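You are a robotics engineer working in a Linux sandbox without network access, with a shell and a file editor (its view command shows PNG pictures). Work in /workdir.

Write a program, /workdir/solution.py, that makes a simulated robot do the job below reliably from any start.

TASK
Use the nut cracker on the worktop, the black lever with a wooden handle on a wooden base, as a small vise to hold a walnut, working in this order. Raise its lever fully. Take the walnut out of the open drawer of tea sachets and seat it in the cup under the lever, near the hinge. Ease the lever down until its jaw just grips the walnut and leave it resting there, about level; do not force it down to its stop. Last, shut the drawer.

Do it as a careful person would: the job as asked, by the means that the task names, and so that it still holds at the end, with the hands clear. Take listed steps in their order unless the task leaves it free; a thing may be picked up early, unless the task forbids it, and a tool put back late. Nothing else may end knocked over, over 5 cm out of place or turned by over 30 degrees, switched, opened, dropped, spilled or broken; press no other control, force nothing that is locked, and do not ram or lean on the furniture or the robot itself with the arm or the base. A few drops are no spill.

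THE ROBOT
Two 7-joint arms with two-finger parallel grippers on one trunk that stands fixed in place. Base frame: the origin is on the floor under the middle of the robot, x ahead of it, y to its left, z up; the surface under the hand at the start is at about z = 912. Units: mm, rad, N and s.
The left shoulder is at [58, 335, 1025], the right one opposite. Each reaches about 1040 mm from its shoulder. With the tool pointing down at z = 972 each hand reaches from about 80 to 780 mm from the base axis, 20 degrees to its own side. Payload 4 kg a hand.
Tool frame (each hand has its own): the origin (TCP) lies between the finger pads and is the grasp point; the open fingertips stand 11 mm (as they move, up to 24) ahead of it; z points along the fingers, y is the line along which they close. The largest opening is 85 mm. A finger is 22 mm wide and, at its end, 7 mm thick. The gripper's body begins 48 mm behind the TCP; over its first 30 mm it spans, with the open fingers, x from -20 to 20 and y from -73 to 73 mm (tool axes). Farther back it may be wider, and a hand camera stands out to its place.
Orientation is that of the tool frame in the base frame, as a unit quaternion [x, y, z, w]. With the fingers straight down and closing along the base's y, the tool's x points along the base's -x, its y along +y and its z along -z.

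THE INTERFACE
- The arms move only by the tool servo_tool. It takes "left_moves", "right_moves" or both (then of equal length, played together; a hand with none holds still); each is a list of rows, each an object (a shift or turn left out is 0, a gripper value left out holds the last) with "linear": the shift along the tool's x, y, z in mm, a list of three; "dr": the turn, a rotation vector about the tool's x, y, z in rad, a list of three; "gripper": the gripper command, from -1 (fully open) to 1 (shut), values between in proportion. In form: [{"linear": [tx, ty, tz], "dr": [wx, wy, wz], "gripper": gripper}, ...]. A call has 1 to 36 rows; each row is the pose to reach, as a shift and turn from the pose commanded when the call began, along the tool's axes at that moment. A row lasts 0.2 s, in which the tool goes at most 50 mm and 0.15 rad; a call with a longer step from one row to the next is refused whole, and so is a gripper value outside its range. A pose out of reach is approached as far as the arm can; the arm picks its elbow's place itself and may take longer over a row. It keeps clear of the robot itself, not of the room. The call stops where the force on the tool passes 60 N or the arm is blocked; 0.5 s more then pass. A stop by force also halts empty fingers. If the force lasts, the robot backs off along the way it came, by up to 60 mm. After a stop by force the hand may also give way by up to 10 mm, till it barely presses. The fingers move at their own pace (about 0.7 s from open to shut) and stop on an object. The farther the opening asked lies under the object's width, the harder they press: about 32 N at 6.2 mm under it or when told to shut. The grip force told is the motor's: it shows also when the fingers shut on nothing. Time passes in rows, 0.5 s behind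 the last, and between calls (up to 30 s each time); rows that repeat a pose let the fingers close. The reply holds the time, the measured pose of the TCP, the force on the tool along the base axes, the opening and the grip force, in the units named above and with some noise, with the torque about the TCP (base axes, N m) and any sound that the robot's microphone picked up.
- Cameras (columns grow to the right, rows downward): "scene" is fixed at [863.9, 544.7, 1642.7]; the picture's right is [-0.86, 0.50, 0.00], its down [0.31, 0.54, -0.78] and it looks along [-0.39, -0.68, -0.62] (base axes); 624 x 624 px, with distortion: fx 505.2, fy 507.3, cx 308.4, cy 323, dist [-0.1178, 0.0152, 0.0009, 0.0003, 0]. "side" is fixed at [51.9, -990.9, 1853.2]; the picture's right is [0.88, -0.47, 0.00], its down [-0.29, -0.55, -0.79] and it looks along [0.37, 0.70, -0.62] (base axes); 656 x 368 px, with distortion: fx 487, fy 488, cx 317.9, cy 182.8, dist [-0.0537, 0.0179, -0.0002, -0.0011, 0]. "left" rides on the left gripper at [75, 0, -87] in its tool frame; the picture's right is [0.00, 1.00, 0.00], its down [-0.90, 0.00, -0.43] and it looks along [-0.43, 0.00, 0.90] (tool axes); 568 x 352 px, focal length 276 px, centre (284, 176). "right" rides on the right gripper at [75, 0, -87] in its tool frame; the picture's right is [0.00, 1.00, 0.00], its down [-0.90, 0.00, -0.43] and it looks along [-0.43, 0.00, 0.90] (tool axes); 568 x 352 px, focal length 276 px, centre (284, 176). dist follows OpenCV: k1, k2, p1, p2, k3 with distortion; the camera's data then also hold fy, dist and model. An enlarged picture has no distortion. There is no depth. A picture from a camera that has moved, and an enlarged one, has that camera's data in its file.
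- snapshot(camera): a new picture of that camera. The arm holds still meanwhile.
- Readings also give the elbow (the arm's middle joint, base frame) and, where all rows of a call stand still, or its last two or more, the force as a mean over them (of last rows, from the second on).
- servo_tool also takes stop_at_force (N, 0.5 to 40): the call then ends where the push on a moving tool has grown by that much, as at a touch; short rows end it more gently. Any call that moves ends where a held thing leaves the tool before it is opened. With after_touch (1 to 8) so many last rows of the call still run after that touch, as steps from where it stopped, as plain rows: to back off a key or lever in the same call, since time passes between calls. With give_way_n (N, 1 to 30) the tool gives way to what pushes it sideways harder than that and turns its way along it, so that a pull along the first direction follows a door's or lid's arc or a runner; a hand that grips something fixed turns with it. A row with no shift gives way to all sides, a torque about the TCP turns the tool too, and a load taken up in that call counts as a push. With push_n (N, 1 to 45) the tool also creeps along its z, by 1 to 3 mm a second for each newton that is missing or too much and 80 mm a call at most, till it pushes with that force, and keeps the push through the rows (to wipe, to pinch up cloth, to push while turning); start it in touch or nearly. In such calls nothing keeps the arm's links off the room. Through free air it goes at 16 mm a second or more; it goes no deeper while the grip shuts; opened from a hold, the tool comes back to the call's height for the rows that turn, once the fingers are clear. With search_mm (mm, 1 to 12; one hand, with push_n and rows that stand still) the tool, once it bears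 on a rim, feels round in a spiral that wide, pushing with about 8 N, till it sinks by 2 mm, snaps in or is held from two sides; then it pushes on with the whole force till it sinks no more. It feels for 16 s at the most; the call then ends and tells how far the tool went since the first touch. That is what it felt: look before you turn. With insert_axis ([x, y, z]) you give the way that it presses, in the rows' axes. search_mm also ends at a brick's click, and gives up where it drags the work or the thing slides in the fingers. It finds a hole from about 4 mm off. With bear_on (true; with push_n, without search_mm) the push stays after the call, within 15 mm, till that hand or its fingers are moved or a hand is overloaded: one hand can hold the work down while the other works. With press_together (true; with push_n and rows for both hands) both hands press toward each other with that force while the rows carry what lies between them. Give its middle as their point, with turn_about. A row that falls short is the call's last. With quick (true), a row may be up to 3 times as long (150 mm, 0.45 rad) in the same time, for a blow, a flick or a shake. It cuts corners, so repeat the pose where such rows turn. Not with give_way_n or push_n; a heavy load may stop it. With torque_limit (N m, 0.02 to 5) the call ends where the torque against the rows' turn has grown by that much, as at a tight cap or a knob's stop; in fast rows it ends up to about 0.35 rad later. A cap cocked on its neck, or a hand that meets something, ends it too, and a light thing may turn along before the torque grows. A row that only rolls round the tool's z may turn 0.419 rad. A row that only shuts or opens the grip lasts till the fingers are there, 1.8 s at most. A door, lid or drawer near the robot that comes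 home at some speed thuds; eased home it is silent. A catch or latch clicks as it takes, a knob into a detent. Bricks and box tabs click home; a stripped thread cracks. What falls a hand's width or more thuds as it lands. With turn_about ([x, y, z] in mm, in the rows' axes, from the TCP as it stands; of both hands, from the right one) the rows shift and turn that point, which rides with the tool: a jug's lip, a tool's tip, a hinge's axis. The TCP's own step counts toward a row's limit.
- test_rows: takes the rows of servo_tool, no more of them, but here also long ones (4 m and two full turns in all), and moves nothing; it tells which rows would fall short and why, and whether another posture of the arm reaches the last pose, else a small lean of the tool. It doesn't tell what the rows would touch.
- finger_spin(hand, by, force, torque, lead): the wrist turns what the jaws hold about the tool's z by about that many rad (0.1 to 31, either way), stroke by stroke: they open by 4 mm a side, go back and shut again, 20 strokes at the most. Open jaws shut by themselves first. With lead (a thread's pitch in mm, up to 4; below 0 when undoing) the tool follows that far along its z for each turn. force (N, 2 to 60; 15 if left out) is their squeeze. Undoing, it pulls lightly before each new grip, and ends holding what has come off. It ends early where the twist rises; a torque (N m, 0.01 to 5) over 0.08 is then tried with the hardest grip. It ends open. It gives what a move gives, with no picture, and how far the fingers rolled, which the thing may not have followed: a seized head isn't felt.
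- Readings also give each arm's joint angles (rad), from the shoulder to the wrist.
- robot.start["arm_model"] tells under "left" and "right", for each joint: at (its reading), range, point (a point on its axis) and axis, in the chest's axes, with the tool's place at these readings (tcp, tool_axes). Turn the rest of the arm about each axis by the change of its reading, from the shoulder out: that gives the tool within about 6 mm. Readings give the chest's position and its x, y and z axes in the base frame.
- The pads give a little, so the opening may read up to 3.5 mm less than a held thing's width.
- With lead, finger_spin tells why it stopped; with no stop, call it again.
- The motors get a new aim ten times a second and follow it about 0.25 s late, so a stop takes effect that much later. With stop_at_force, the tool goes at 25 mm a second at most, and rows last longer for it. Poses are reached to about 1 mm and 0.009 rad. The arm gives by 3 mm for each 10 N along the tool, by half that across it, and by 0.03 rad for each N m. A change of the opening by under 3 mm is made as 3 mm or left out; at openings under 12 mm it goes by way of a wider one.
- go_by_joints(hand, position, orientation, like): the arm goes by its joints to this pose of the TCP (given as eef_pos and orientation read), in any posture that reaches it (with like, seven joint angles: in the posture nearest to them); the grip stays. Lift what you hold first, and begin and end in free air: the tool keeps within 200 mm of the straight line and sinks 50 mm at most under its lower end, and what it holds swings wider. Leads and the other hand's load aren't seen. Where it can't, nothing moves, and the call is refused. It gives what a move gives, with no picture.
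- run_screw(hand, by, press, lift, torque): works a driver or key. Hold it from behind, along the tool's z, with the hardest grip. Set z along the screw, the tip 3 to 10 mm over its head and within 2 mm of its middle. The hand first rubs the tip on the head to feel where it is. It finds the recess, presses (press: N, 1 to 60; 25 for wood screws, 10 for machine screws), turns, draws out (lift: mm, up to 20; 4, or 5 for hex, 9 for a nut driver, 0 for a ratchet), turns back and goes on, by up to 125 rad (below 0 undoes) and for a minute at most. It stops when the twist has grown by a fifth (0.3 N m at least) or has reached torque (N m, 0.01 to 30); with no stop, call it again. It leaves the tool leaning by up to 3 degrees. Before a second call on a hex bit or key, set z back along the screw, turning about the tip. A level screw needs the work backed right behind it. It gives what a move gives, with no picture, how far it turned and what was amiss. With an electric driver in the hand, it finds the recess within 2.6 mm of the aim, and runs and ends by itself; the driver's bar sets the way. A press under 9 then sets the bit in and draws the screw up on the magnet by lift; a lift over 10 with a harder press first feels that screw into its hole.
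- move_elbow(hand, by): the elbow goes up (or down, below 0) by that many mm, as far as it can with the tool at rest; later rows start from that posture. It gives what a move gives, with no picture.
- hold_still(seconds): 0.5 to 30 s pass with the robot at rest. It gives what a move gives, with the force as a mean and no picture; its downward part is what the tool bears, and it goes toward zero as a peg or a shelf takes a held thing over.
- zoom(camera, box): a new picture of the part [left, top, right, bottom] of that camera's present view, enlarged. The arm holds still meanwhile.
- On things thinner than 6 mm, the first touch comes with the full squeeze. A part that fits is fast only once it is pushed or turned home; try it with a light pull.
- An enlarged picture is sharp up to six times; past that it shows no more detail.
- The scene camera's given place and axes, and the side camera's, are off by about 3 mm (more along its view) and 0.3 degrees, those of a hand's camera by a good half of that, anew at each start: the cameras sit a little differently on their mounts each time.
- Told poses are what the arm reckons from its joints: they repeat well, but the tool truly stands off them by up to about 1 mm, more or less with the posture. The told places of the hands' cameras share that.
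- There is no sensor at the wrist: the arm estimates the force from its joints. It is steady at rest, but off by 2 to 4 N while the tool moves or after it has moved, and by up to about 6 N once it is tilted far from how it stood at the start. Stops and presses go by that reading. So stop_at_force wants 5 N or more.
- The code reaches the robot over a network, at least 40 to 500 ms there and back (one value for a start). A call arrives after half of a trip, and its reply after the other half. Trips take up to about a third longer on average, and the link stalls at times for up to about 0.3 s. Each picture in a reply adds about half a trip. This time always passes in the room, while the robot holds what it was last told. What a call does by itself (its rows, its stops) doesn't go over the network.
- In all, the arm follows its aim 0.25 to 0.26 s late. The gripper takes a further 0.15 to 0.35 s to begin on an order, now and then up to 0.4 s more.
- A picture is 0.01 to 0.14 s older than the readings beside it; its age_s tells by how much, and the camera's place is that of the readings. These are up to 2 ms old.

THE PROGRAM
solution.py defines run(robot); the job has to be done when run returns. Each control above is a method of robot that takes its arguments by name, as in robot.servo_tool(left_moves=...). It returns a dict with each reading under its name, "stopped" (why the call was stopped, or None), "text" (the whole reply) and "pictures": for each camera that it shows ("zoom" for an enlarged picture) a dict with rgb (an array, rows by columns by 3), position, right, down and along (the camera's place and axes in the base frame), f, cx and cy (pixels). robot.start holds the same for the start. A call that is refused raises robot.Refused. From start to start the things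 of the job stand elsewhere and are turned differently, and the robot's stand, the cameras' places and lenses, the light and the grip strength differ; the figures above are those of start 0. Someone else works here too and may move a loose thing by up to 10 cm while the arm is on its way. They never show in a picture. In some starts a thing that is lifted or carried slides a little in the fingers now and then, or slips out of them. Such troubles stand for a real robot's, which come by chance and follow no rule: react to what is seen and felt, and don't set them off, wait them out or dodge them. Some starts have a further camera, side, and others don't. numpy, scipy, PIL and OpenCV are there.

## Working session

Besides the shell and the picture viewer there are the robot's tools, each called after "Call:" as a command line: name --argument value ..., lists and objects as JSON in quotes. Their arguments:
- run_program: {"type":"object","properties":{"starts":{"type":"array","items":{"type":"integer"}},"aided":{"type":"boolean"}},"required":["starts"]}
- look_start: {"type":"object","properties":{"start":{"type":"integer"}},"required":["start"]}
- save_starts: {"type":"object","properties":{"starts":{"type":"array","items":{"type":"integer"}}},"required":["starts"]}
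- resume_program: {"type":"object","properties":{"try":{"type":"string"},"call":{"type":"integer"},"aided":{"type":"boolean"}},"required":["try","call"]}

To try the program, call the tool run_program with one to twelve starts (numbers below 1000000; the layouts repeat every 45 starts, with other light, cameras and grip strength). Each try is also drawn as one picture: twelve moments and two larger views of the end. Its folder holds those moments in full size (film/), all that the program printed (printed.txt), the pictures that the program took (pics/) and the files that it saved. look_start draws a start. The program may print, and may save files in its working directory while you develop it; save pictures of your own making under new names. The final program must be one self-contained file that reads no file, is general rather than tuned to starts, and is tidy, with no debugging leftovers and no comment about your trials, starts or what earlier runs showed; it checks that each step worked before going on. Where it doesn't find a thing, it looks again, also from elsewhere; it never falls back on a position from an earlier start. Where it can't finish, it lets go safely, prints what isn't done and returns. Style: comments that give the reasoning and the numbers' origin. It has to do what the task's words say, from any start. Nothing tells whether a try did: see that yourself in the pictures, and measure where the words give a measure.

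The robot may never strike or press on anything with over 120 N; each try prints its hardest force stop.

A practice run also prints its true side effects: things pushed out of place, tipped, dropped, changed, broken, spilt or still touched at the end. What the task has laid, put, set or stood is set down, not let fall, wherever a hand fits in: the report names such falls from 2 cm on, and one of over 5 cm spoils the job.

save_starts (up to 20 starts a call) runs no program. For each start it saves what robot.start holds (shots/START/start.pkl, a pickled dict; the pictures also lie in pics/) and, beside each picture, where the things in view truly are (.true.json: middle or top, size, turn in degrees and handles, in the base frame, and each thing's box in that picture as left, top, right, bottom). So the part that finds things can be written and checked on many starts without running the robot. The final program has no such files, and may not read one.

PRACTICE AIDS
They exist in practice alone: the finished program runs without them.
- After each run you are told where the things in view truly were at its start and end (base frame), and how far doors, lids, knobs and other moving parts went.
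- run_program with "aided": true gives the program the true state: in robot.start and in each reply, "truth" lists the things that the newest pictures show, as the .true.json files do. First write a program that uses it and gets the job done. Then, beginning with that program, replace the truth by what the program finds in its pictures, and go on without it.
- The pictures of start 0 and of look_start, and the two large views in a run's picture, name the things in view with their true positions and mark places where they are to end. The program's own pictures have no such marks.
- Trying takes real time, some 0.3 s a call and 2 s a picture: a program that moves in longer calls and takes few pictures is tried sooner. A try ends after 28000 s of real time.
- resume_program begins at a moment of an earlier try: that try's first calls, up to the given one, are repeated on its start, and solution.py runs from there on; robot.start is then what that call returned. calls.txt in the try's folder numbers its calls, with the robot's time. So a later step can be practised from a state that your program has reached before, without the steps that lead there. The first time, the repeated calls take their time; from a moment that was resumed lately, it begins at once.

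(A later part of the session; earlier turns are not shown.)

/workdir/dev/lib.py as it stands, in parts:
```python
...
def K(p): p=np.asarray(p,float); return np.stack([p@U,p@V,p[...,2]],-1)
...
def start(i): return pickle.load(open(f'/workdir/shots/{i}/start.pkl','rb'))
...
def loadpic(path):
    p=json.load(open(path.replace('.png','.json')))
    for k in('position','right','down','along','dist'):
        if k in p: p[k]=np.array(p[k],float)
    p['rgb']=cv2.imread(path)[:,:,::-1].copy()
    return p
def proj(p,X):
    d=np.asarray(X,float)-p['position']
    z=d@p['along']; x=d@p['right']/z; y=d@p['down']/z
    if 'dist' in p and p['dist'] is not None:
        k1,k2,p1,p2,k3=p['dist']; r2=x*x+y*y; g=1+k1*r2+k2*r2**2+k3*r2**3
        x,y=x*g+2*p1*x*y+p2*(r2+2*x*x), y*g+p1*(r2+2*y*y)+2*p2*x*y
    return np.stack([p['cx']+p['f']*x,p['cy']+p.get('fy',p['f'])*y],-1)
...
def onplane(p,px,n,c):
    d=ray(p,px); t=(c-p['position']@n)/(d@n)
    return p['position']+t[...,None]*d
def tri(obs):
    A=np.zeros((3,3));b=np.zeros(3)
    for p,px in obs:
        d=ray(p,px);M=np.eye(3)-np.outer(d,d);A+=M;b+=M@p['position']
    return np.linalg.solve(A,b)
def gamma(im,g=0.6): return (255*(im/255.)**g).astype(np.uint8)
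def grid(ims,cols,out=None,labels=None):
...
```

View /workdir/dev/o.png

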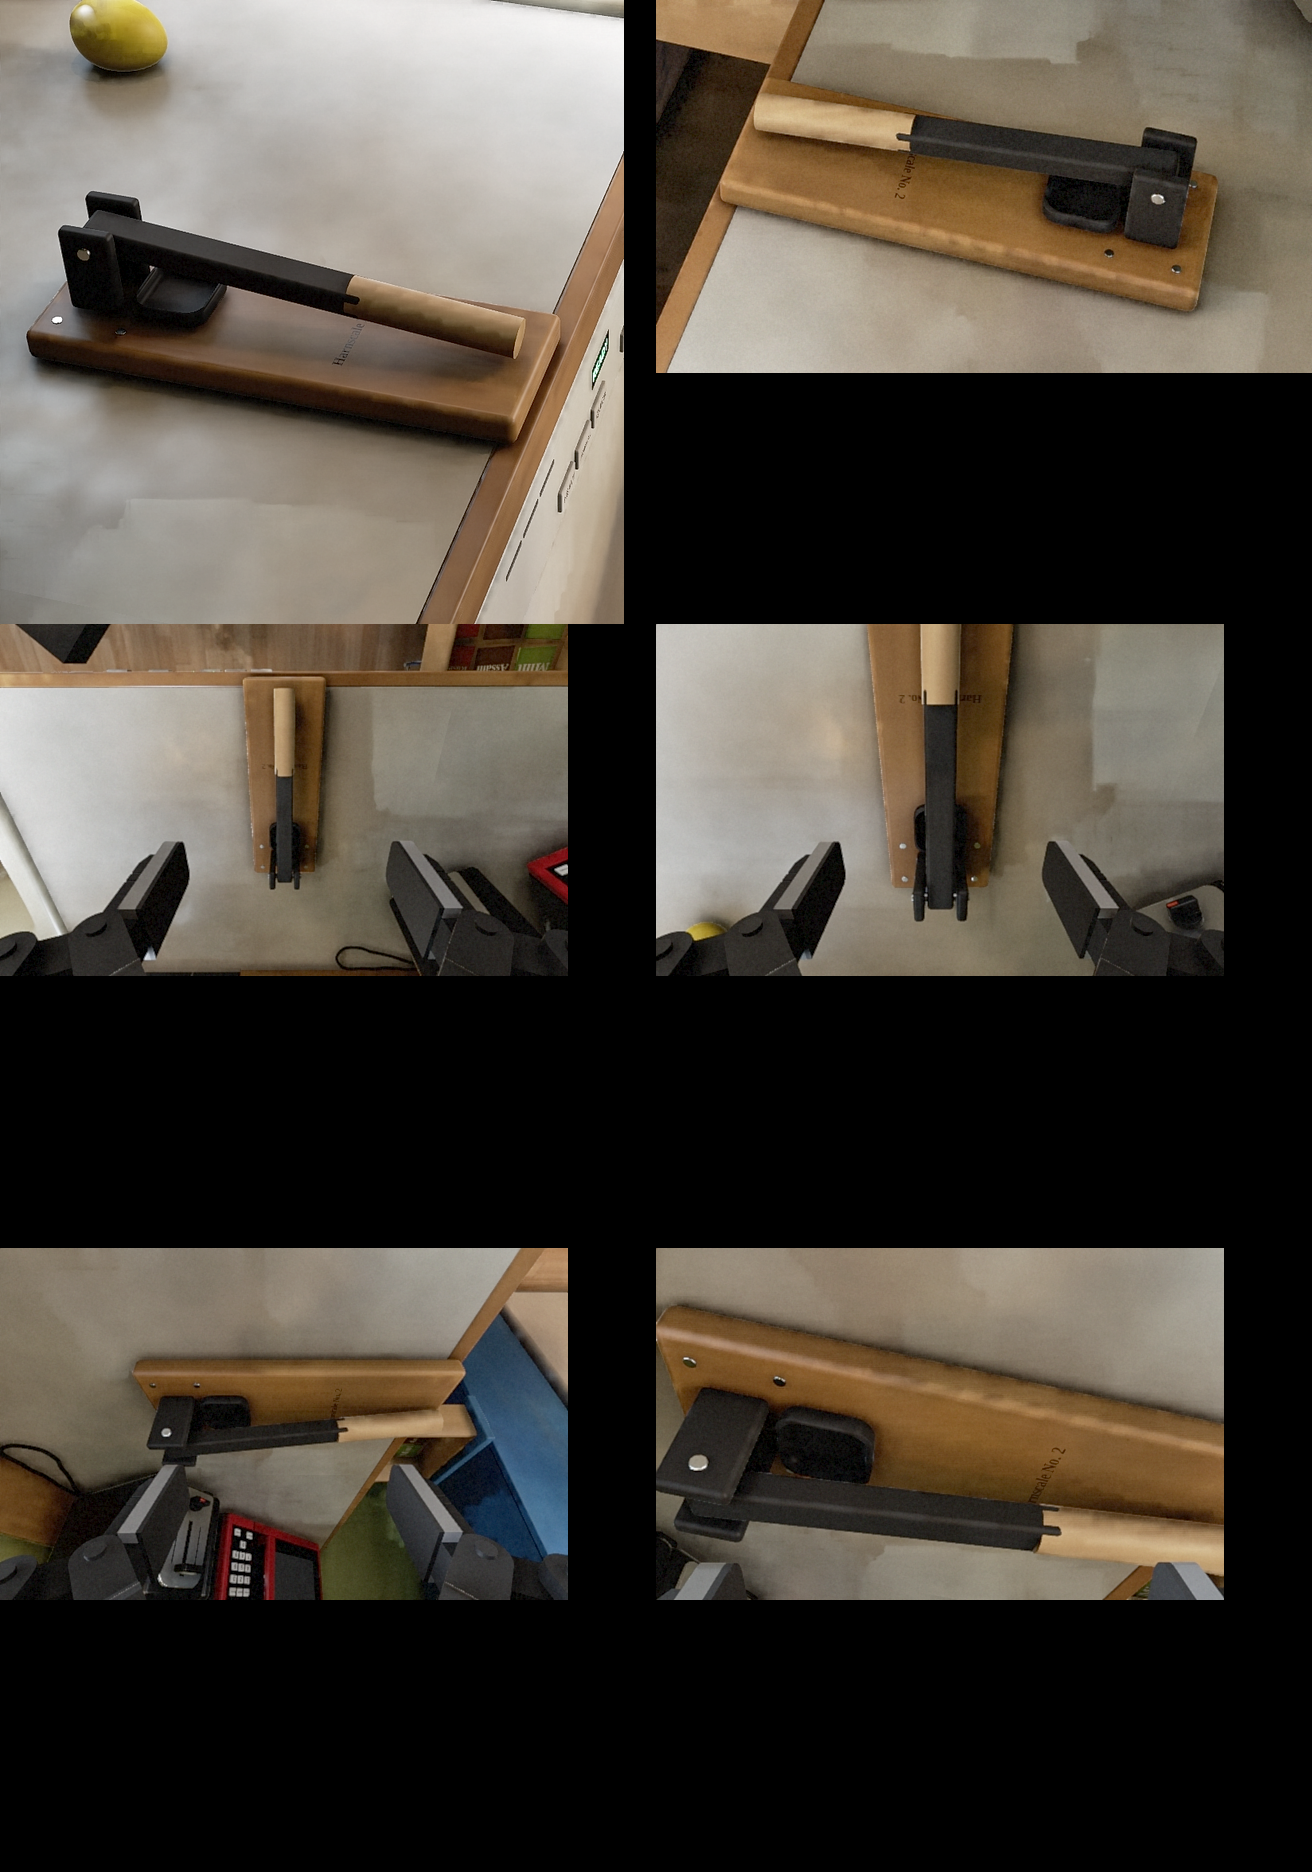

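```bash
cd /workdir/dev; cat >> lib.py <<'E'
def ortho(p,o,ex,ey,xr,yr,s=2,tick=20,g=0.6):
    xs=np.arange(xr[0],xr[1],1/s); ys=np.arange(yr[1],yr[0],-1/s)
    X=o+xs[None,:,None]*ex+ys[:,None,None]*ey
    m=proj(p,X).astype(np.float32)
    m[((X-p['position'])@p['along'])<1]=-10
    im=gamma(cv2.remap(p['rgb'],m[...,0]-0.5,m[...,1]-0.5,cv2.INTER_CUBIC),g)
    if tick:
        ov=im.copy()
        for x in range(int(np.ceil(xr[0]/tick))*tick,int(xr[1]),tick):
            c=int((x-xr[0])*s); cv2.line(ov,(c,0),(c,im.shape[0]),(0,255,255),1); cv2.putText(im,str(x),(c+1,10),0,0.35,(255,0,0),1);cv2.putText(ov,str(x),(c+1,10),0,0.35,(255,0,0),1)
        for y in range(int(np.ceil(yr[0]/tick))*tick,int(yr[1]),tick):
            r=int((yr[1]-y)*s); cv2.line(ov,(0,r),(im.shape[1],r),(0,255,255),1); cv2.putText(im,str(y),(1,r-1),0,0.35,(255,0,0),1);cv2.putText(ov,str(y),(1,r-1),0,0.35,(255,0,0),1)
        im=cv2.addWeighted(im,0.7,ov,0.3,0)
    return im
E
python3 -c "
from lib import *
d='../runs/004_start0/pics/'
P={n:loadpic(d+n+'.png') for n in ['001_zoom','002_zoom','004_right','006_right','009_right','011_right','012_zoom']}
piv=np.array([639,-383,975.])
o=piv.copy();o[2]=0
ims=[ortho(P['004_right'],o+930*Z,U,V,(-290,50),(-60,60),4),
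ortho(P['006_right'],o+933*Z,U,V,(-290,50),(-60,60),4),
ortho(P['009_right'],piv-9*V,U,Z,(-290,50),(-70,30),4),
ortho(P['012_zoom'],piv-22*V,U,Z,(-290,50),(-70,30),4)]
grid(ims,1,'o.png')"
```

```text
(no output)
```

View /workdir/dev/o.png

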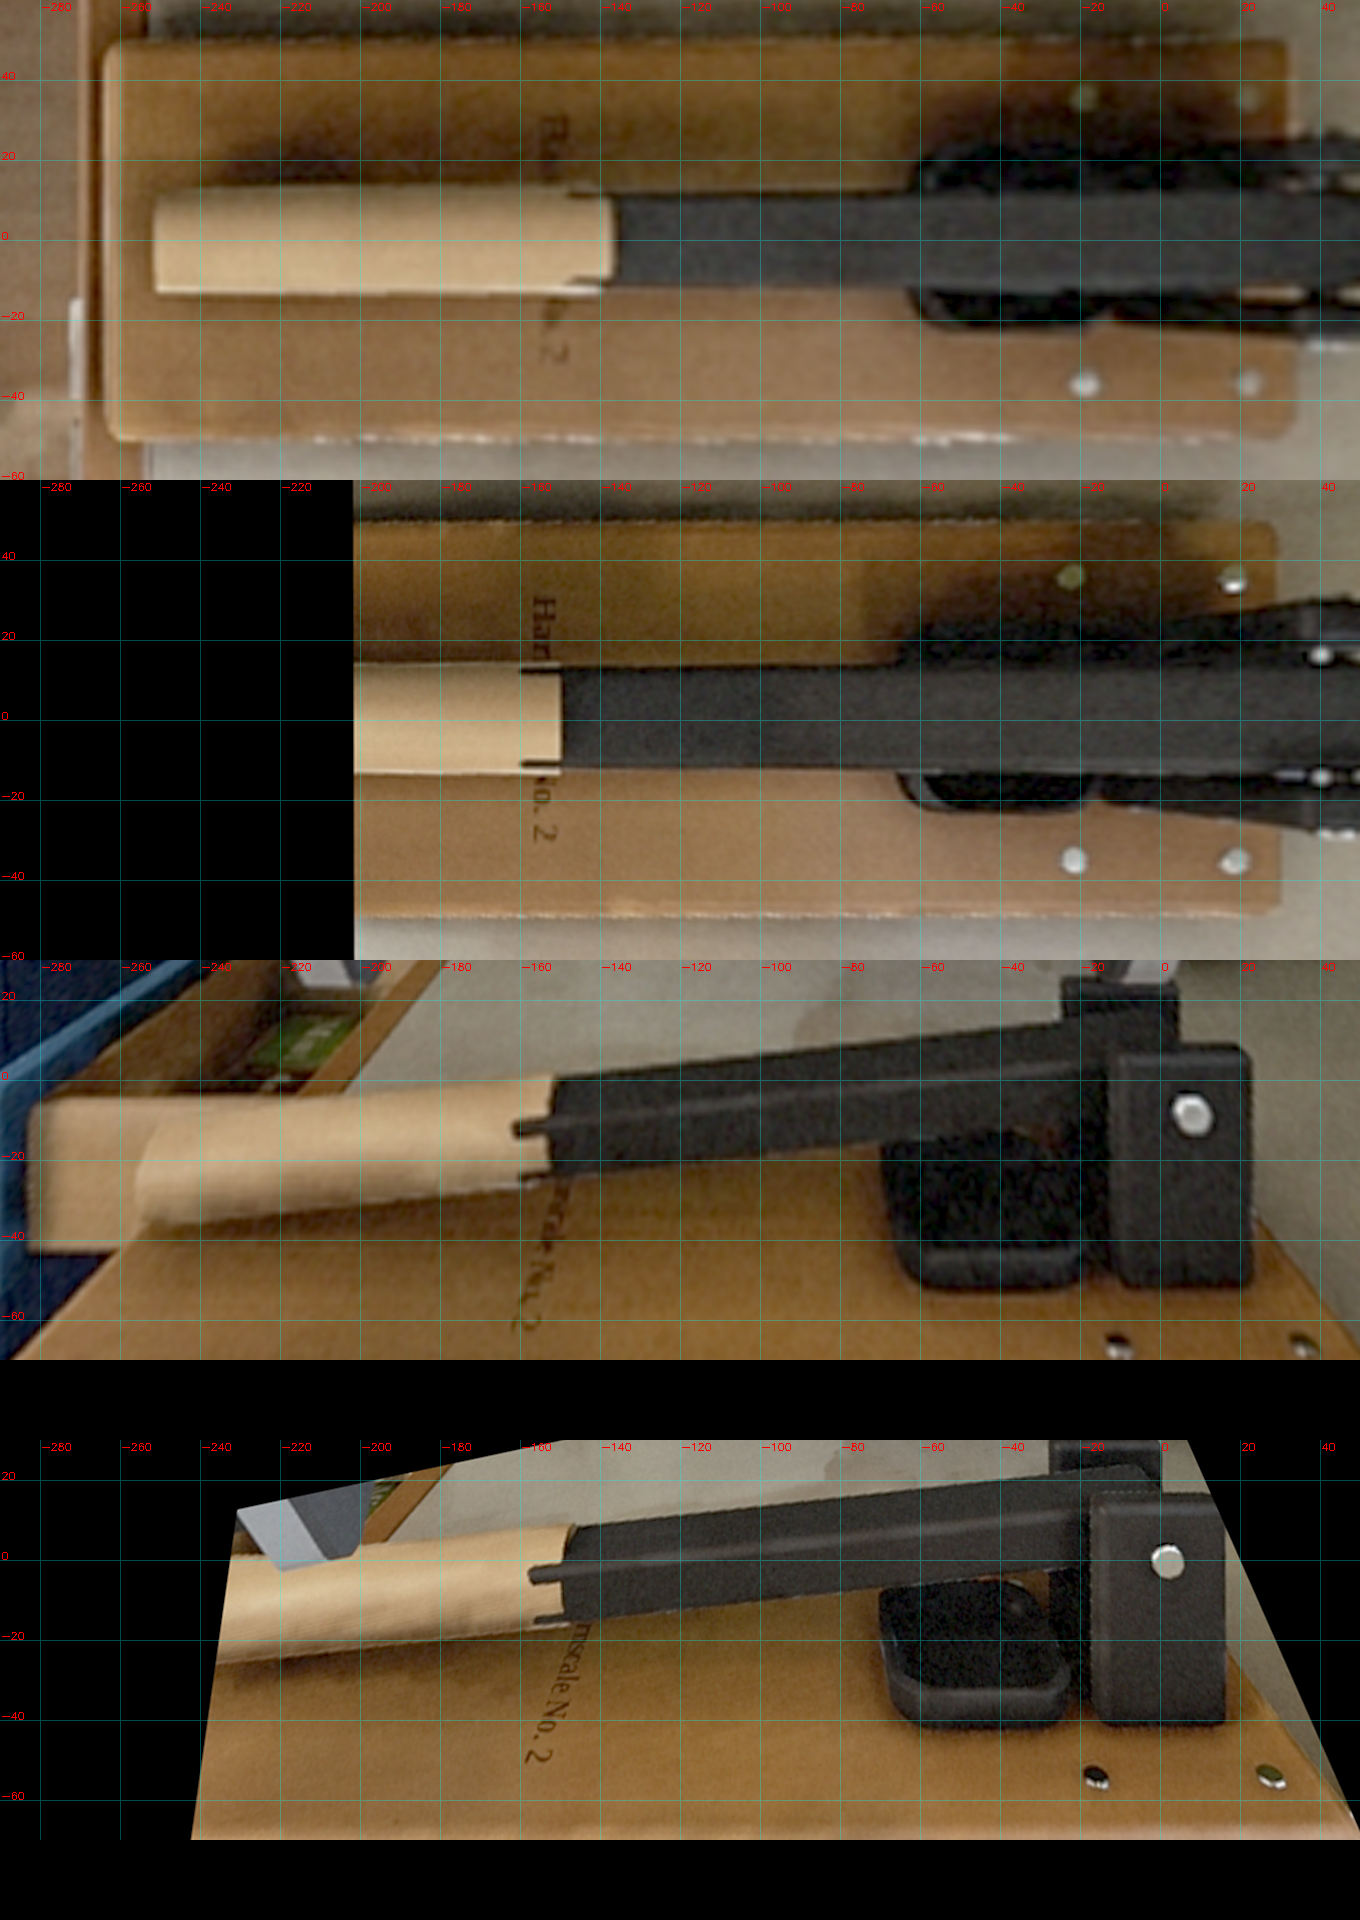

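```bash
cd /workdir/dev; python3 -c "
from lib import *
ims=[]
for i,c in [(3,'scene'),(5,'scene'),(1,'side'),(17,'scene'),(2,'side'),(25,'side')]:
    s=start(i);im=gamma(s['pictures'][c]['rgb'],0.6)
    for x in range(0,im.shape[1],50):
        cv2.line(im,(x,0),(x,6),(255,0,0),1);cv2.putText(im,str(x),(x,28),0,0.3,(255,0,0),1)
    for y in range(0,im.shape[0],50):
        cv2.line(im,(0,y),(6,y),(255,0,0),1);cv2.putText(im,str(y),(8,y),0,0.3,(255,0,0),1)
    ims.append(im)
grid([ims[0],ims[1],ims[3],ims[2],ims[4],ims[5]],3,'o.png',['3','5','17','1s','2s','25s'])"
```

```text
(no output)
```

View /workdir/dev/o.png

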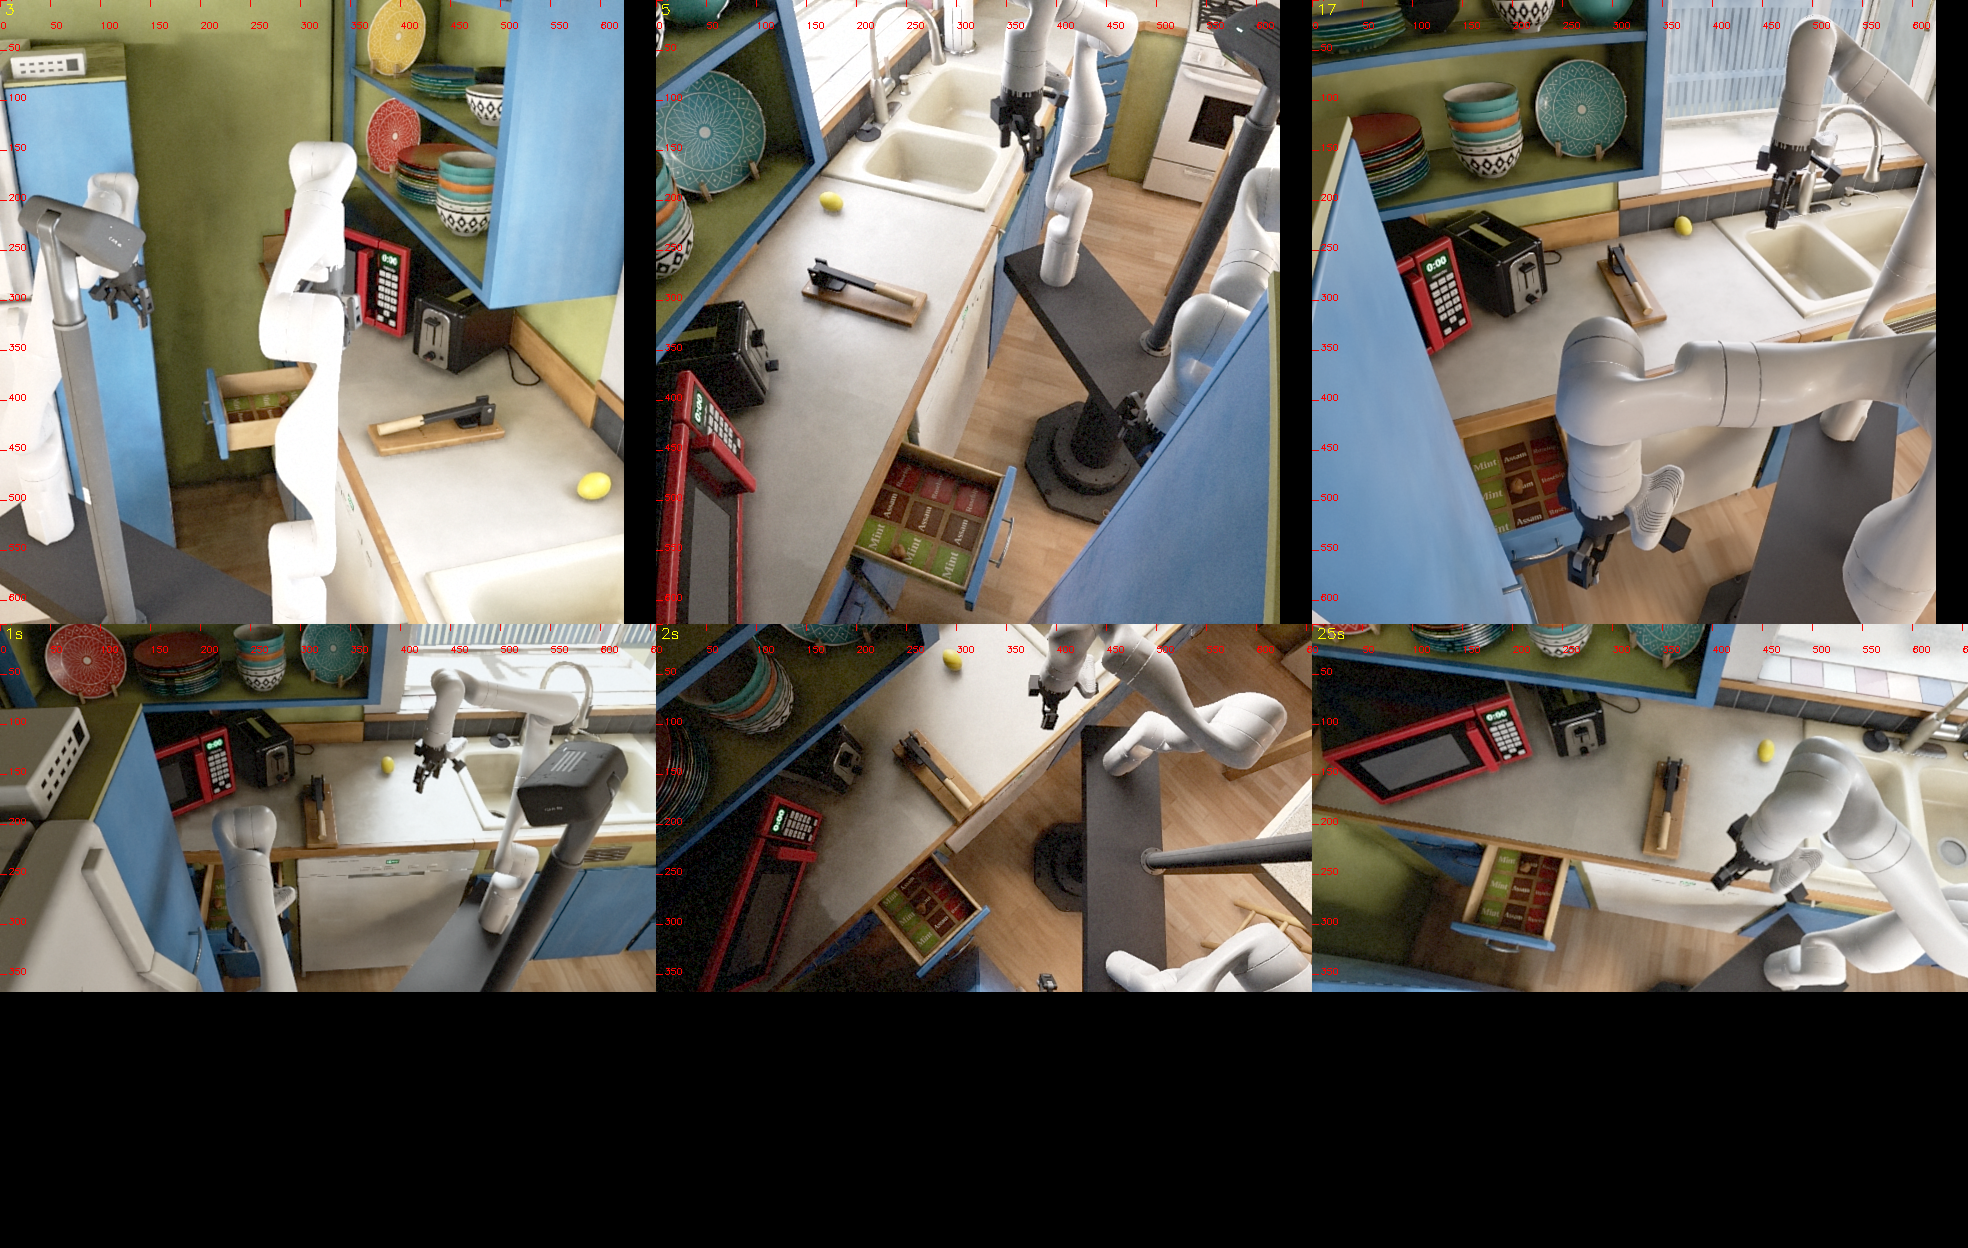

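```bash
cd /workdir/dev; python3 -c "
from lib import *
P=lambda i,c: start(i)['pictures'][c]
print('shelf lower right front corner',K(tri([(P(3,'scene'),(492,307)),(P(5,'scene'),(828-656,164)),(P(17,'scene'),(1656-1312,178)),(P(1,'side'),(380,703-624))])))
print('tall cab floor corner',K(onplane(P(3,'left'),(300,455-352),Z,0)),K(onplane(P(3,'scene'),(178,552),Z,0)))
c=K(onplane(P(3,'left'),(300,455-352),Z,0))
print('tall cab top',K(onplane(P(3,'scene'),(125,82),V,c[1])),K(onplane(P(3,'scene'),(5,82),V,c[1])))
print('drawer front top',K(tri([(P(3,'scene'),(211,369)),(P(5,'scene'),(971-656,603))])))
o=np.zeros(3)
ims=[ortho(P(5,'scene'),o+912*Z,U,V,(100,1100),(-200,900),0.8,100),ortho(P(17,'scene'),o+912*Z,U,V,(100,1100),(-200,900),0.8,100),
ortho(P(0,'left'),o+748*Z,U,V,(150,550),(350,750),2,20),ortho(P(5,'scene'),o+838*Z,U,V,(150,550),(400,800),2,20)]
grid(ims,2,'o.png')
"
```

```text
shelf lower right front corner [ 736.1223311   144.56696395 1250.08468652]
tall cab floor corner [ 84.79412237 656.40032061   0.        ] [ 69.5984689  915.59266075   0.        ]
tall cab top [  64.88252107  656.40032061 1632.17756218] [-191.15663243  656.40032061 1648.40785082]
drawer front top [218.02502758 730.01337596 835.60100124]
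```

View /workdir/dev/o.png

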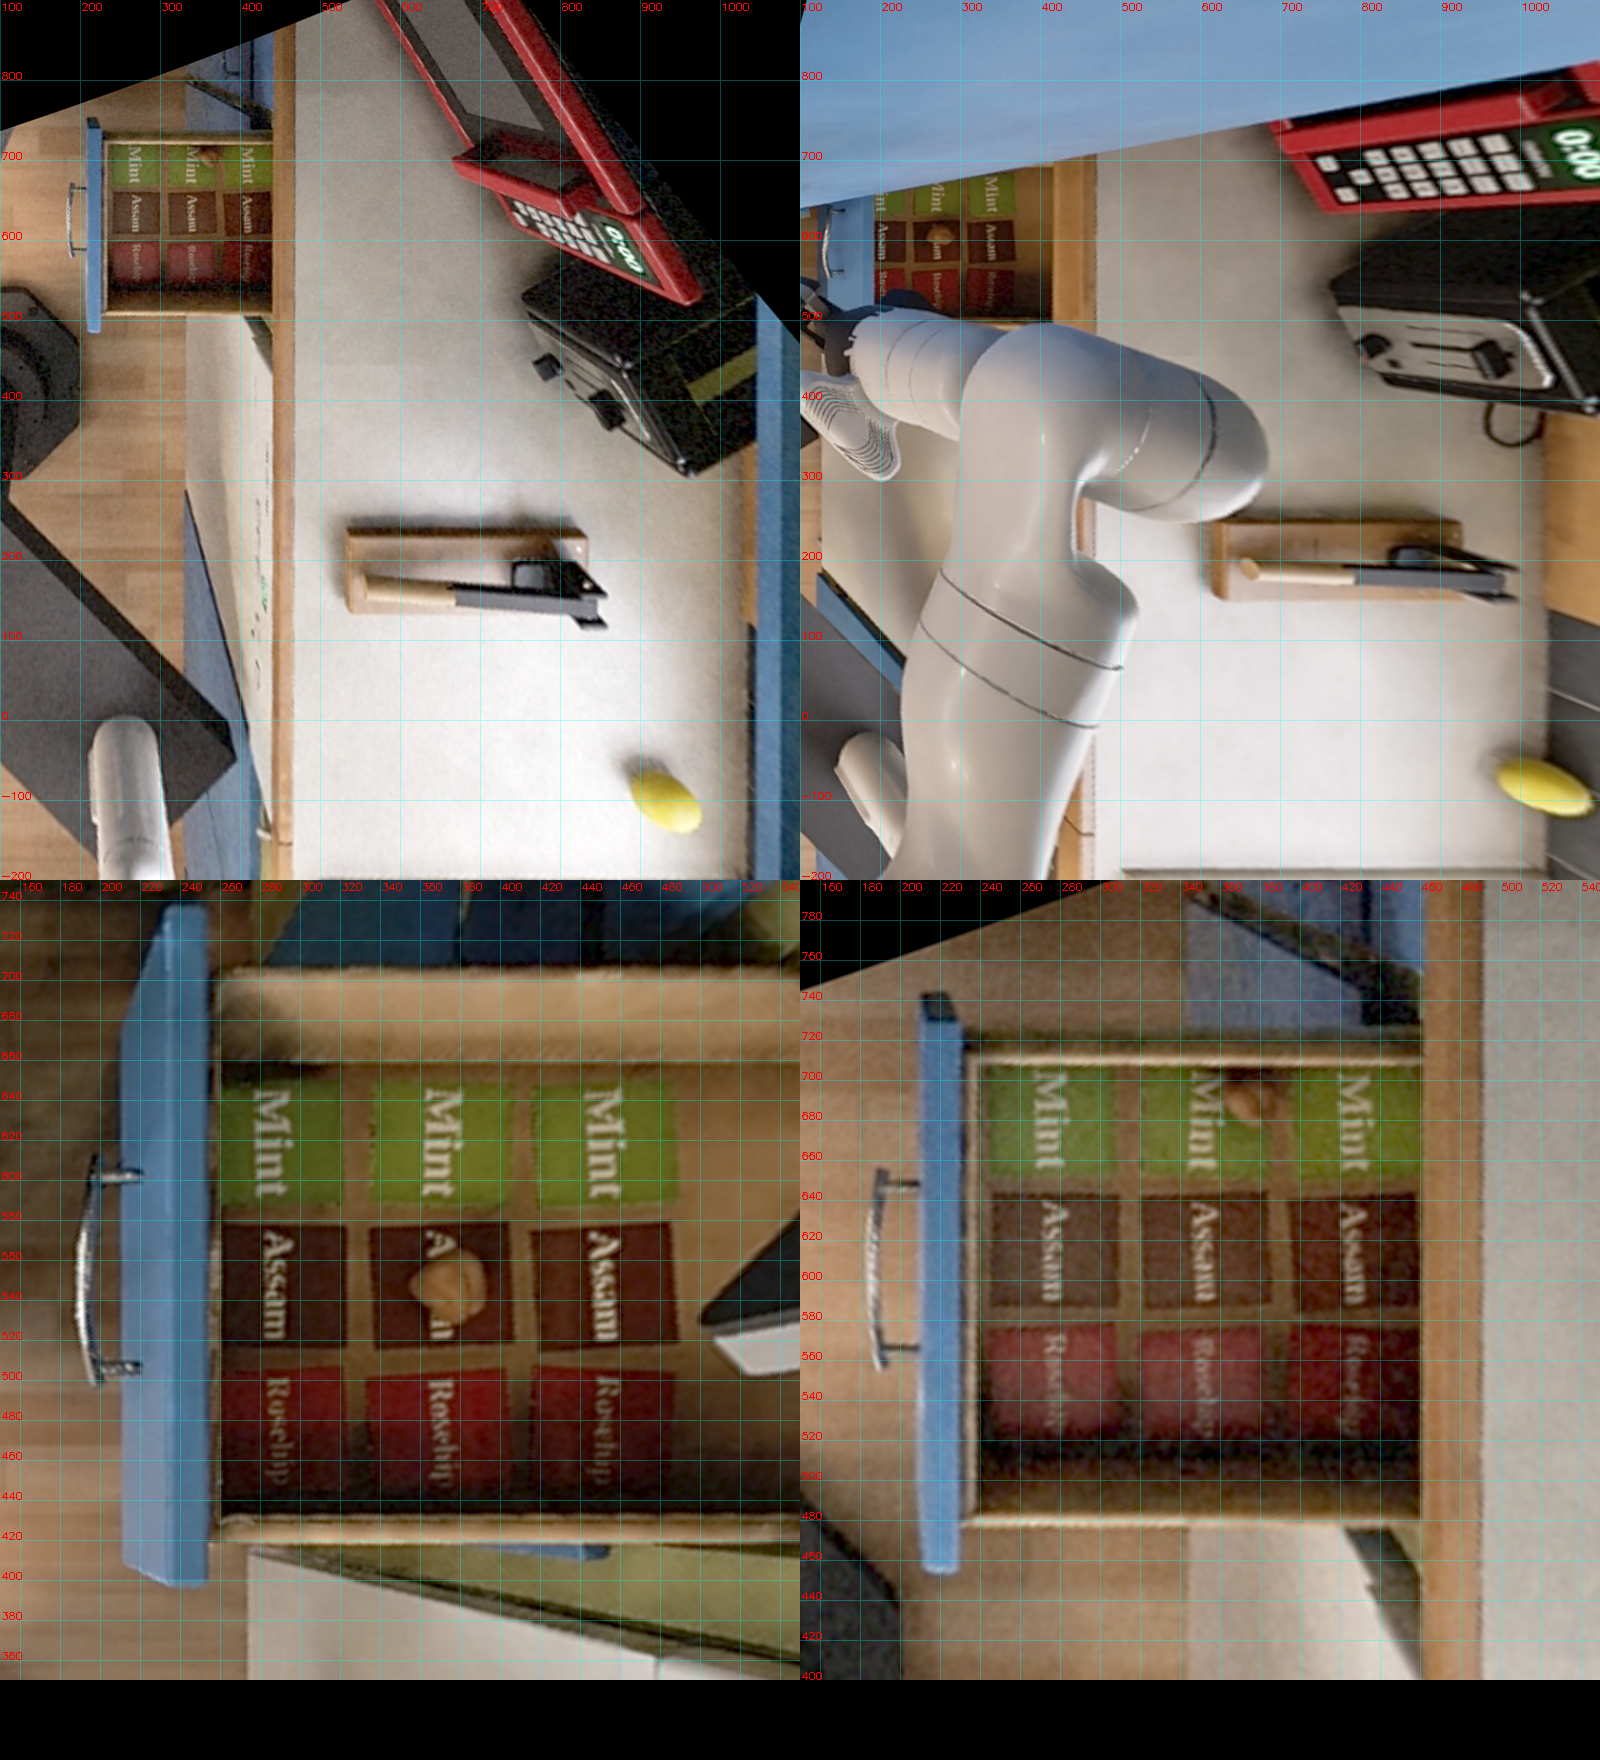

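```bash
cd /workdir; cat > dev/base.py <<'E'
import numpy as np, json
from scipy.spatial.transform import Rotation as Rot
U=np.array([1,-1,0])/2**.5; V=np.array([1,1,0])/2**.5; Z=np.array([0,0,1.])
def B(u,v,z): return u*U+v*V+z*Z
def K(p): p=np.array(p); return np.round([p@U,p@V,p[2]],1).tolist()
def frame(z,x):
    z=z/np.linalg.norm(z); x=x-z*(x@z); x/=np.linalg.norm(x)
    return np.stack([x,np.cross(z,x),z],1)
def tilt(t): t=np.radians(t); return frame(np.sin(t)*U-np.cos(t)*Z,-np.cos(t)*U-np.sin(t)*Z)
def grip(w): return float(np.clip(1-2*w/85,-1,1))
class Arm:
    def __init__(s,robot,h): s.r=robot; s.h=h; s.last=robot.start
    def pose(s): return np.array(s.last[s.h+'_eef_pos']),Rot.from_quat(s.last[s.h+'_orientation']).as_matrix()
    def path(s,poses,g=None,step=35,hold=0,tag='',**k):
        p0,R0=s.pose(); rows=[]; pa,Ra=p0,R0
        for p,R in poses:
            w=Rot.from_matrix(Ra.T@R).as_rotvec()
            n=int(max(1,np.ceil(np.linalg.norm(p-pa)/step),np.ceil(np.linalg.norm(w)/0.13)))
            for i in range(1,n+1):
                rows.append({'linear':(R0.T@(pa+(p-pa)*i/n-p0)).tolist(),'dr':Rot.from_matrix(R0.T@Ra@Rot.from_rotvec(w*i/n).as_matrix()).as_rotvec().tolist()})
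            pa,Ra=p,R
        rows+= [dict(rows[-1]) for _ in range(hold)]
        if g is not None: rows[0]['gripper']=grip(g)
        s.last=r=s.r.servo_tool(**{s.h+'_moves':rows},**k)
        s.show(tag,pa)
        return r
    def show(s,tag,pa=None):
        r=s.last;h=s.h
        T={t['name']:t for t in r.get('truth',[])}
        extra=[l for l in r['text'].split('\n') if not l.startswith(('t:','left_','right_','chest','right joints','left joints'))]
        print(tag,'t',r['t'],'p',K(r[h+'_eef_pos']),'err',K(np.array(r[h+'_eef_pos'])-pa) if pa is not None else '','F',K(r[h+'_wrist_force']),'w',r[h+'_width'],r[h+'_grip_force'],'q',np.round(r[h+'_joint angles'],2).tolist(),'el',np.round(K(r[h+'_elbow'])).tolist(),'lev',T.get('nut cracker lever',{}).get('now'),r['stopped'],extra)
    def go(s,p,R,**k): return s.path([(p,R)],**k)
    def snap(s,cam=None):
        r=s.r.snapshot(camera=cam or s.h); return r
E
cat dev/base.py > solution.py; cat >> solution.py <<'E'
def run(robot):
    T={t['name']:t for t in robot.start['truth']}
    piv=np.array(T['nut cracker lever']['pivot'])
    def lev(a,r,off=0):
        a=np.radians(a); return piv+r*(-np.cos(a)*U+np.sin(a)*Z)+off*(np.sin(a)*U+np.cos(a)*Z)
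    a=Arm(robot,'right'); l=Arm(robot,'left')
    # hand geometry: the left hand seen by the right camera and vice versa
    p=B(480,60,1150)
    a.go(p,frame(-Z,-U),tag='geo')
    cam=robot.start['pictures']['scene']
    def zoomat(cn,X,rad):
        c=robot.start['pictures'][cn]; d=X-c['position']; z=d@c['along']
        x=c['cx']+c['f']*(d@c['right'])/z; y=c['cy']+c['f']*(d@c['down'])/z; h=rad*c['f']/z
        H,W=c['rgb'].shape[:2]
        robot.zoom(camera=cn,box=[int(max(0,x-h)),int(max(0,y-h)),int(min(W,x+h)),int(min(H,y+h))])
    out={}
    for nm,R,g in [('a',tilt(90),85),('b',frame(U,V),85),('c',frame(U,V),45),('d',frame(U,V),0)]:
        p=B(680,150,1130)
        a.go(p,R,g=g,hold=4,tag=nm)
        zoomat('scene',p-100*U,170); zoomat('side',p-100*U,170)
        out[nm]=[x.tolist() for x in a.pose()]
    json.dump(out,open('geo.json','w'))
    a.go(lev(-6,225)+150*Z,tilt(30),g=50,tag='above')
    R=tilt(30)
    a.go(lev(-6,225)-14*R[:,2],R,tag='at',step=25)
    a.go(*a.pose(),g=20,hold=4,tag='pinch')
    for a0,a1 in [(-6,5),(5,20),(20,42)]:
        a.path([(lev(x,225)-14*R[:,2],R) for x in np.linspace(a0,a1,6)[1:]],tag='raise')
        a.last=a.snap('scene')|a.last
    a.go(*a.pose(),g=50,hold=4,tag='open')
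    a.go(a.pose()[0]-60*R[:,2],R,tag='back')
    robot.hold_still(seconds=3)
    r=a.snap('scene'); print([t for t in r['truth'] if 'lever' in t['name']])
E
```

```text
(no output)
```

Call:
run_program --starts '[0]' --aided true

```text
start 0: the program ran to its end; ended at 33 s after 26 calls; force stops 0; side effects: none; picture: runs/005_start0/film.png
truly, at the start (base frame, mm): nut cracker lever middle [543.0, -287.0, 961.0], turned to -6.0 degrees (shut -6.0, open 80.0); walnut middle [643.0, 124.0, 766.0], turned -122.0 degrees; nut cracker cup top [607.0, -351.0, 935.0], turned -135.0 degrees; toaster drawer middle [670.0, 103.0, 771.0], slid to 250.0 (shut 0.0, open 340.0); tea sachet middle [540.0, 131.0, 749.0], turned -132.0 degrees; tea sachet middle [592.0, 182.0, 749.0], turned -135.0 degrees; tea sachet middle [641.0, 234.0, 749.0], turned -134.0 degrees; nut cracker middle [558.0, -302.0, 950.0], turned -135.0 degrees; tea sachet middle [597.0, 73.0, 749.0], turned -131.0 degrees; tea sachet middle [650.0, 125.0, 749.0], turned -132.0 degrees; tea sachet middle [700.0, 174.0, 749.0], turned -137.0 degrees
truly, at the end (base frame, mm): nut cracker lever middle [569.0, -312.0, 1071.0], turned to 45.0 degrees (shut -6.0, open 80.0); walnut middle [643.0, 124.0, 766.0], turned -122.0 degrees; nut cracker cup top [606.0, -349.0, 935.0], turned -135.0 degrees; toaster drawer middle [670.0, 103.0, 771.0], slid to 250.0 (shut 0.0, open 340.0); nut cracker middle [556.0, -299.0, 950.0], turned -135.0 degrees; dishwasher heavy button middle [424.0, -218.0, 806.0], slid to -0.0 (shut 0.0, open 2.0); tea sachet middle [540.0, 131.0, 749.0], turned -132.0 degrees; dishwasher normal button middle [395.0, -247.0, 806.0], slid to -0.0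 (shut 0.0, open 2.0); tea sachet middle [592.0, 182.0, 749.0], turned -135.0 degrees; plate easel middle [794.0, -482.0, 1346.0], turned -165.0 degrees; dishwasher quick button middle [367.0, -275.0, 806.0], slid to -0.0 (shut 0.0, open 2.0); tea sachet middle [641.0, 234.0, 749.0], turned -134.0 degrees; browning dial middle [835.0, -244.0, 954.0], turned to 90.0 degrees (shut 0.0, open 180.0); toaster cancel button middle [838.0, -276.0, 957.0], slid to -0.0 (shut 0.0, open 2.0); painted plate middle [790.0, -465.0, 1374.0], turned -165.0 degrees; tea sachet middle [597.0, 73.0, 749.0], turned -131.0 degrees
truly, parts that move: nut cracker lever turns from -6 (shut) to 80 (open) degrees: -6 at the start, -6 to 45 on the way, 45 at the end; toaster drawer slides from 0 (shut) to 340 (open) mm: 250 at the start, 250 to 250 on the way, 250 at the end; dishwasher quick button slides from 0 (shut) to 2 (open) mm: -0 at the start, -0 to -0 on the way, -0 at the end; dishwasher normal button slides from 0 (shut) to 2 (open) mm: -0 at the start, -0 to -0 on the way, -0 at the end; dishwasher cancel button slides from 0 (shut) to 2 (open) mm: -0 at the start, -0 to -0 on the way, -0 at the end; dishwasher heavy button slides from 0 (shut) to 2 (open) mm: -0 at the start, -0 to -0 on the way, -0 at the end; dishwasher start button slides from 0 (shut) to 2 (open) mm: -0 at the start, -0 to -0 on the way, -0 at the end; toaster cancel button slides from 0 (shut) to 2 (open) mm: -0 at the start, -0 to -0 on the way, -0 at the end
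.8, 1149.3] err [-0.8, -0.2, -0.7] F [1.8, -0.9, -1.8] w 85.2 0.2 q [0.05, 0.02, -0.05, 1.5, -0.0, 1.62, 2.25] el [286.0, -188.0, 1445.0] lev -6.0 None []
a t 5.9 p [680.4, 151.2, 1131.1] err [0.4, 1.2, 1.1] F [0.4, 1.6, -1.3] w 85.2 0.0 q [0.39, 0.48, -0.16, 2.12, 1.83, 1.5, 0.55] el [355.0, -14.0, 1398.0] lev -6.0 None []
b t 10.1 p [679.6, 150.0, 1130.4] err [-0.4, -0.0, 0.4] F [0.4, 1.1, 0.1] w 85.2 0.0 q [0.32, 0.49, -0.26, 2.12, 1.84, 1.55, -1.02] el [369.0, -17.0, 1396.0] lev -6.0 None []
c t 11.8 p [680.7, 150.2, 1129.5] err [0.7, 0.2, -0.5] F [2.5, 1.5, 1.1] w 45.2 0.0 q [0.32, 0.5, -0.26, 2.12, 1.84, 1.55, -1.02] el [370.0, -16.0, 1396.0] lev -6.0 None []
d t 13.5 p [679.2, 149.6, 1130.5] err [-0.8, -0.4, 0.5] F [1.9, 0.9, 1.8] w 0.0 25.8 q [0.32, 0.49, -0.26, 2.12, 1.84, 1.55, -1.02] el [368.0, -18.0, 1397.0] lev -6.0 None []
above t 17.4 p [499.1, 182.5, 1101.6] err [0.3, 1.5, 0.1] F [0.8, -1.1, -1.5] w 49.6 0.1 q [0.16, 0.21, -0.54, 1.6, 0.65, 1.35, 1.52] el [331.0, -124.0, 1437.0] lev -6.0 None []
at t 19.1 p [491.4, 180.2, 963.6] err [-0.5, -0.8, -0.0] F [-1.5, -2.1, -0.3] w 49.6 0.1 q [0.24, 0.36, -0.49, 1.9, 0.82, 1.06, 1.17] el [357.0, -69.0, 1419.0] lev -6.0 None []
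pinch t 21.3 p [491.2, 180.4, 963.7] err [-0.1, 0.1, 0.1] F [-1.4, -1.6, -0.5] w 24.0 18.2 q [0.24, 0.36, -0.5, 1.9, 0.82, 1.05, 1.17] el [356.0, -69.0, 1420.0] lev -6.0 None []
raise t 22.8 p [491.9, 180.7, 1006.9] err [0.3, -0.3, 0.2] F [-3.6, -0.8, -2.9] w 24.0 18.2 q [0.21, 0.3, -0.52, 1.83, 0.74, 1.13, 1.3] el [347.0, -94.0, 1428.0] lev 5.4 None []
raise t 24.5 p [504.6, 180.3, 1064.4] err [0.4, -0.7, 0.3] F [-0.4, -2.5, -1.5] w 24.0 18.4 q [0.17, 0.24, -0.52, 1.7, 0.68, 1.25, 1.45] el [336.0, -117.0, 1435.0] lev 21.5 None []
raise t 26.1 p [548.5, 181.7, 1137.3] err [0.0, 0.6, -0.4] F [1.3, -0.7, -4.8] w 24.0 18.9 q [0.09, 0.22, -0.5, 1.47, 0.63, 1.39, 1.69] el [339.0, -125.0, 1436.0] lev 45.0 None []
open t 28.4 p [548.1, 181.7, 1137.8] err [-0.4, 0.1, 0.5] F [0.4, -2.3, -0.1] w 50.4 0.0 q [0.09, 0.22, -0.5, 1.47, 0.63, 1.4, 1.69] el [339.0, -125.0, 1436.0] lev 45.0 None []
back t 29.3 p [517.7, 181.0, 1190.2] err [-0.4, -0.7, 0.4] F [1.4, -1.8, -0.5] w 50.4 0.1 q [0.14, 0.19, -0.52, 1.34, 0.61, 1.55, 1.72] el [327.0, -132.0, 1438.0] lev 45.0 None []
[{'name': 'nut cracker lever', 'centre': [569.0, -312.0, 1071.0], 'handles': [[534.0, -276.0, 1121.0]], 'moves': 'turns', 'axis': [0.71, 0.7, 0.0], 'pivot': [637.0, -381.0, 975.0], 'now': 45.0, 'shut_open': [-6.0, 80.0]}]
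```

```bash
cd /workdir/dev; ls ../runs/005_start0 ../runs/005_start0/pics | grep -v json | tr '\n' ' '; python3 -c "
from lib import *
d='../runs/005_start0/'
G=json.load(open(glob.glob(d+'**/geo.json',recursive=True)[0]))
zs=sorted(glob.glob(d+'pics/*zoom.png'))
ims=[]
for k,(nm,ax,j) in enumerate([('a',0,0),('a',0,1),('b',0,0),('b',0,1),('c',1,0),('d',1,0)]):
    p,R=map(np.array,G[nm]); pic=loadpic(zs['abcd'.index(nm)*2+j])
    print(nm,j,R.T@(pic['position']-p))
    ims.append(ortho(pic,p,R[:,2],R[:,ax],(-260,40),(-90,130),2.6,20,0.5))
grid(ims,2,'o.png')
"
```

```text
../runs/005_start0: calls.txt film film.png pics printed.txt solution.py  ../runs/005_start0/pics: 000_left.png 000_right.png 000_scene.png 000_side.png 004_zoom.png 005_zoom.png 007_zoom.png 008_zoom.png 011_zoom.png 012_zoom.png 014_zoom.png 015_zoom.png 022_scene.png 024_scene.png 026_scene.png 031_scene.png a 0 [-512.94918471  845.83360721 -451.31056138]
a 1 [-721.00443563 -816.29820105   54.40919753]
b 0 [ 846.02952987  515.25779584 -450.5759186 ]
b 1 [-815.82752476  720.73451604   57.09726117]
c 0 [ 845.89930199  515.30147344 -452.46215572]
d 0 [ 849.75881197  508.7462211  -451.21295858]
```

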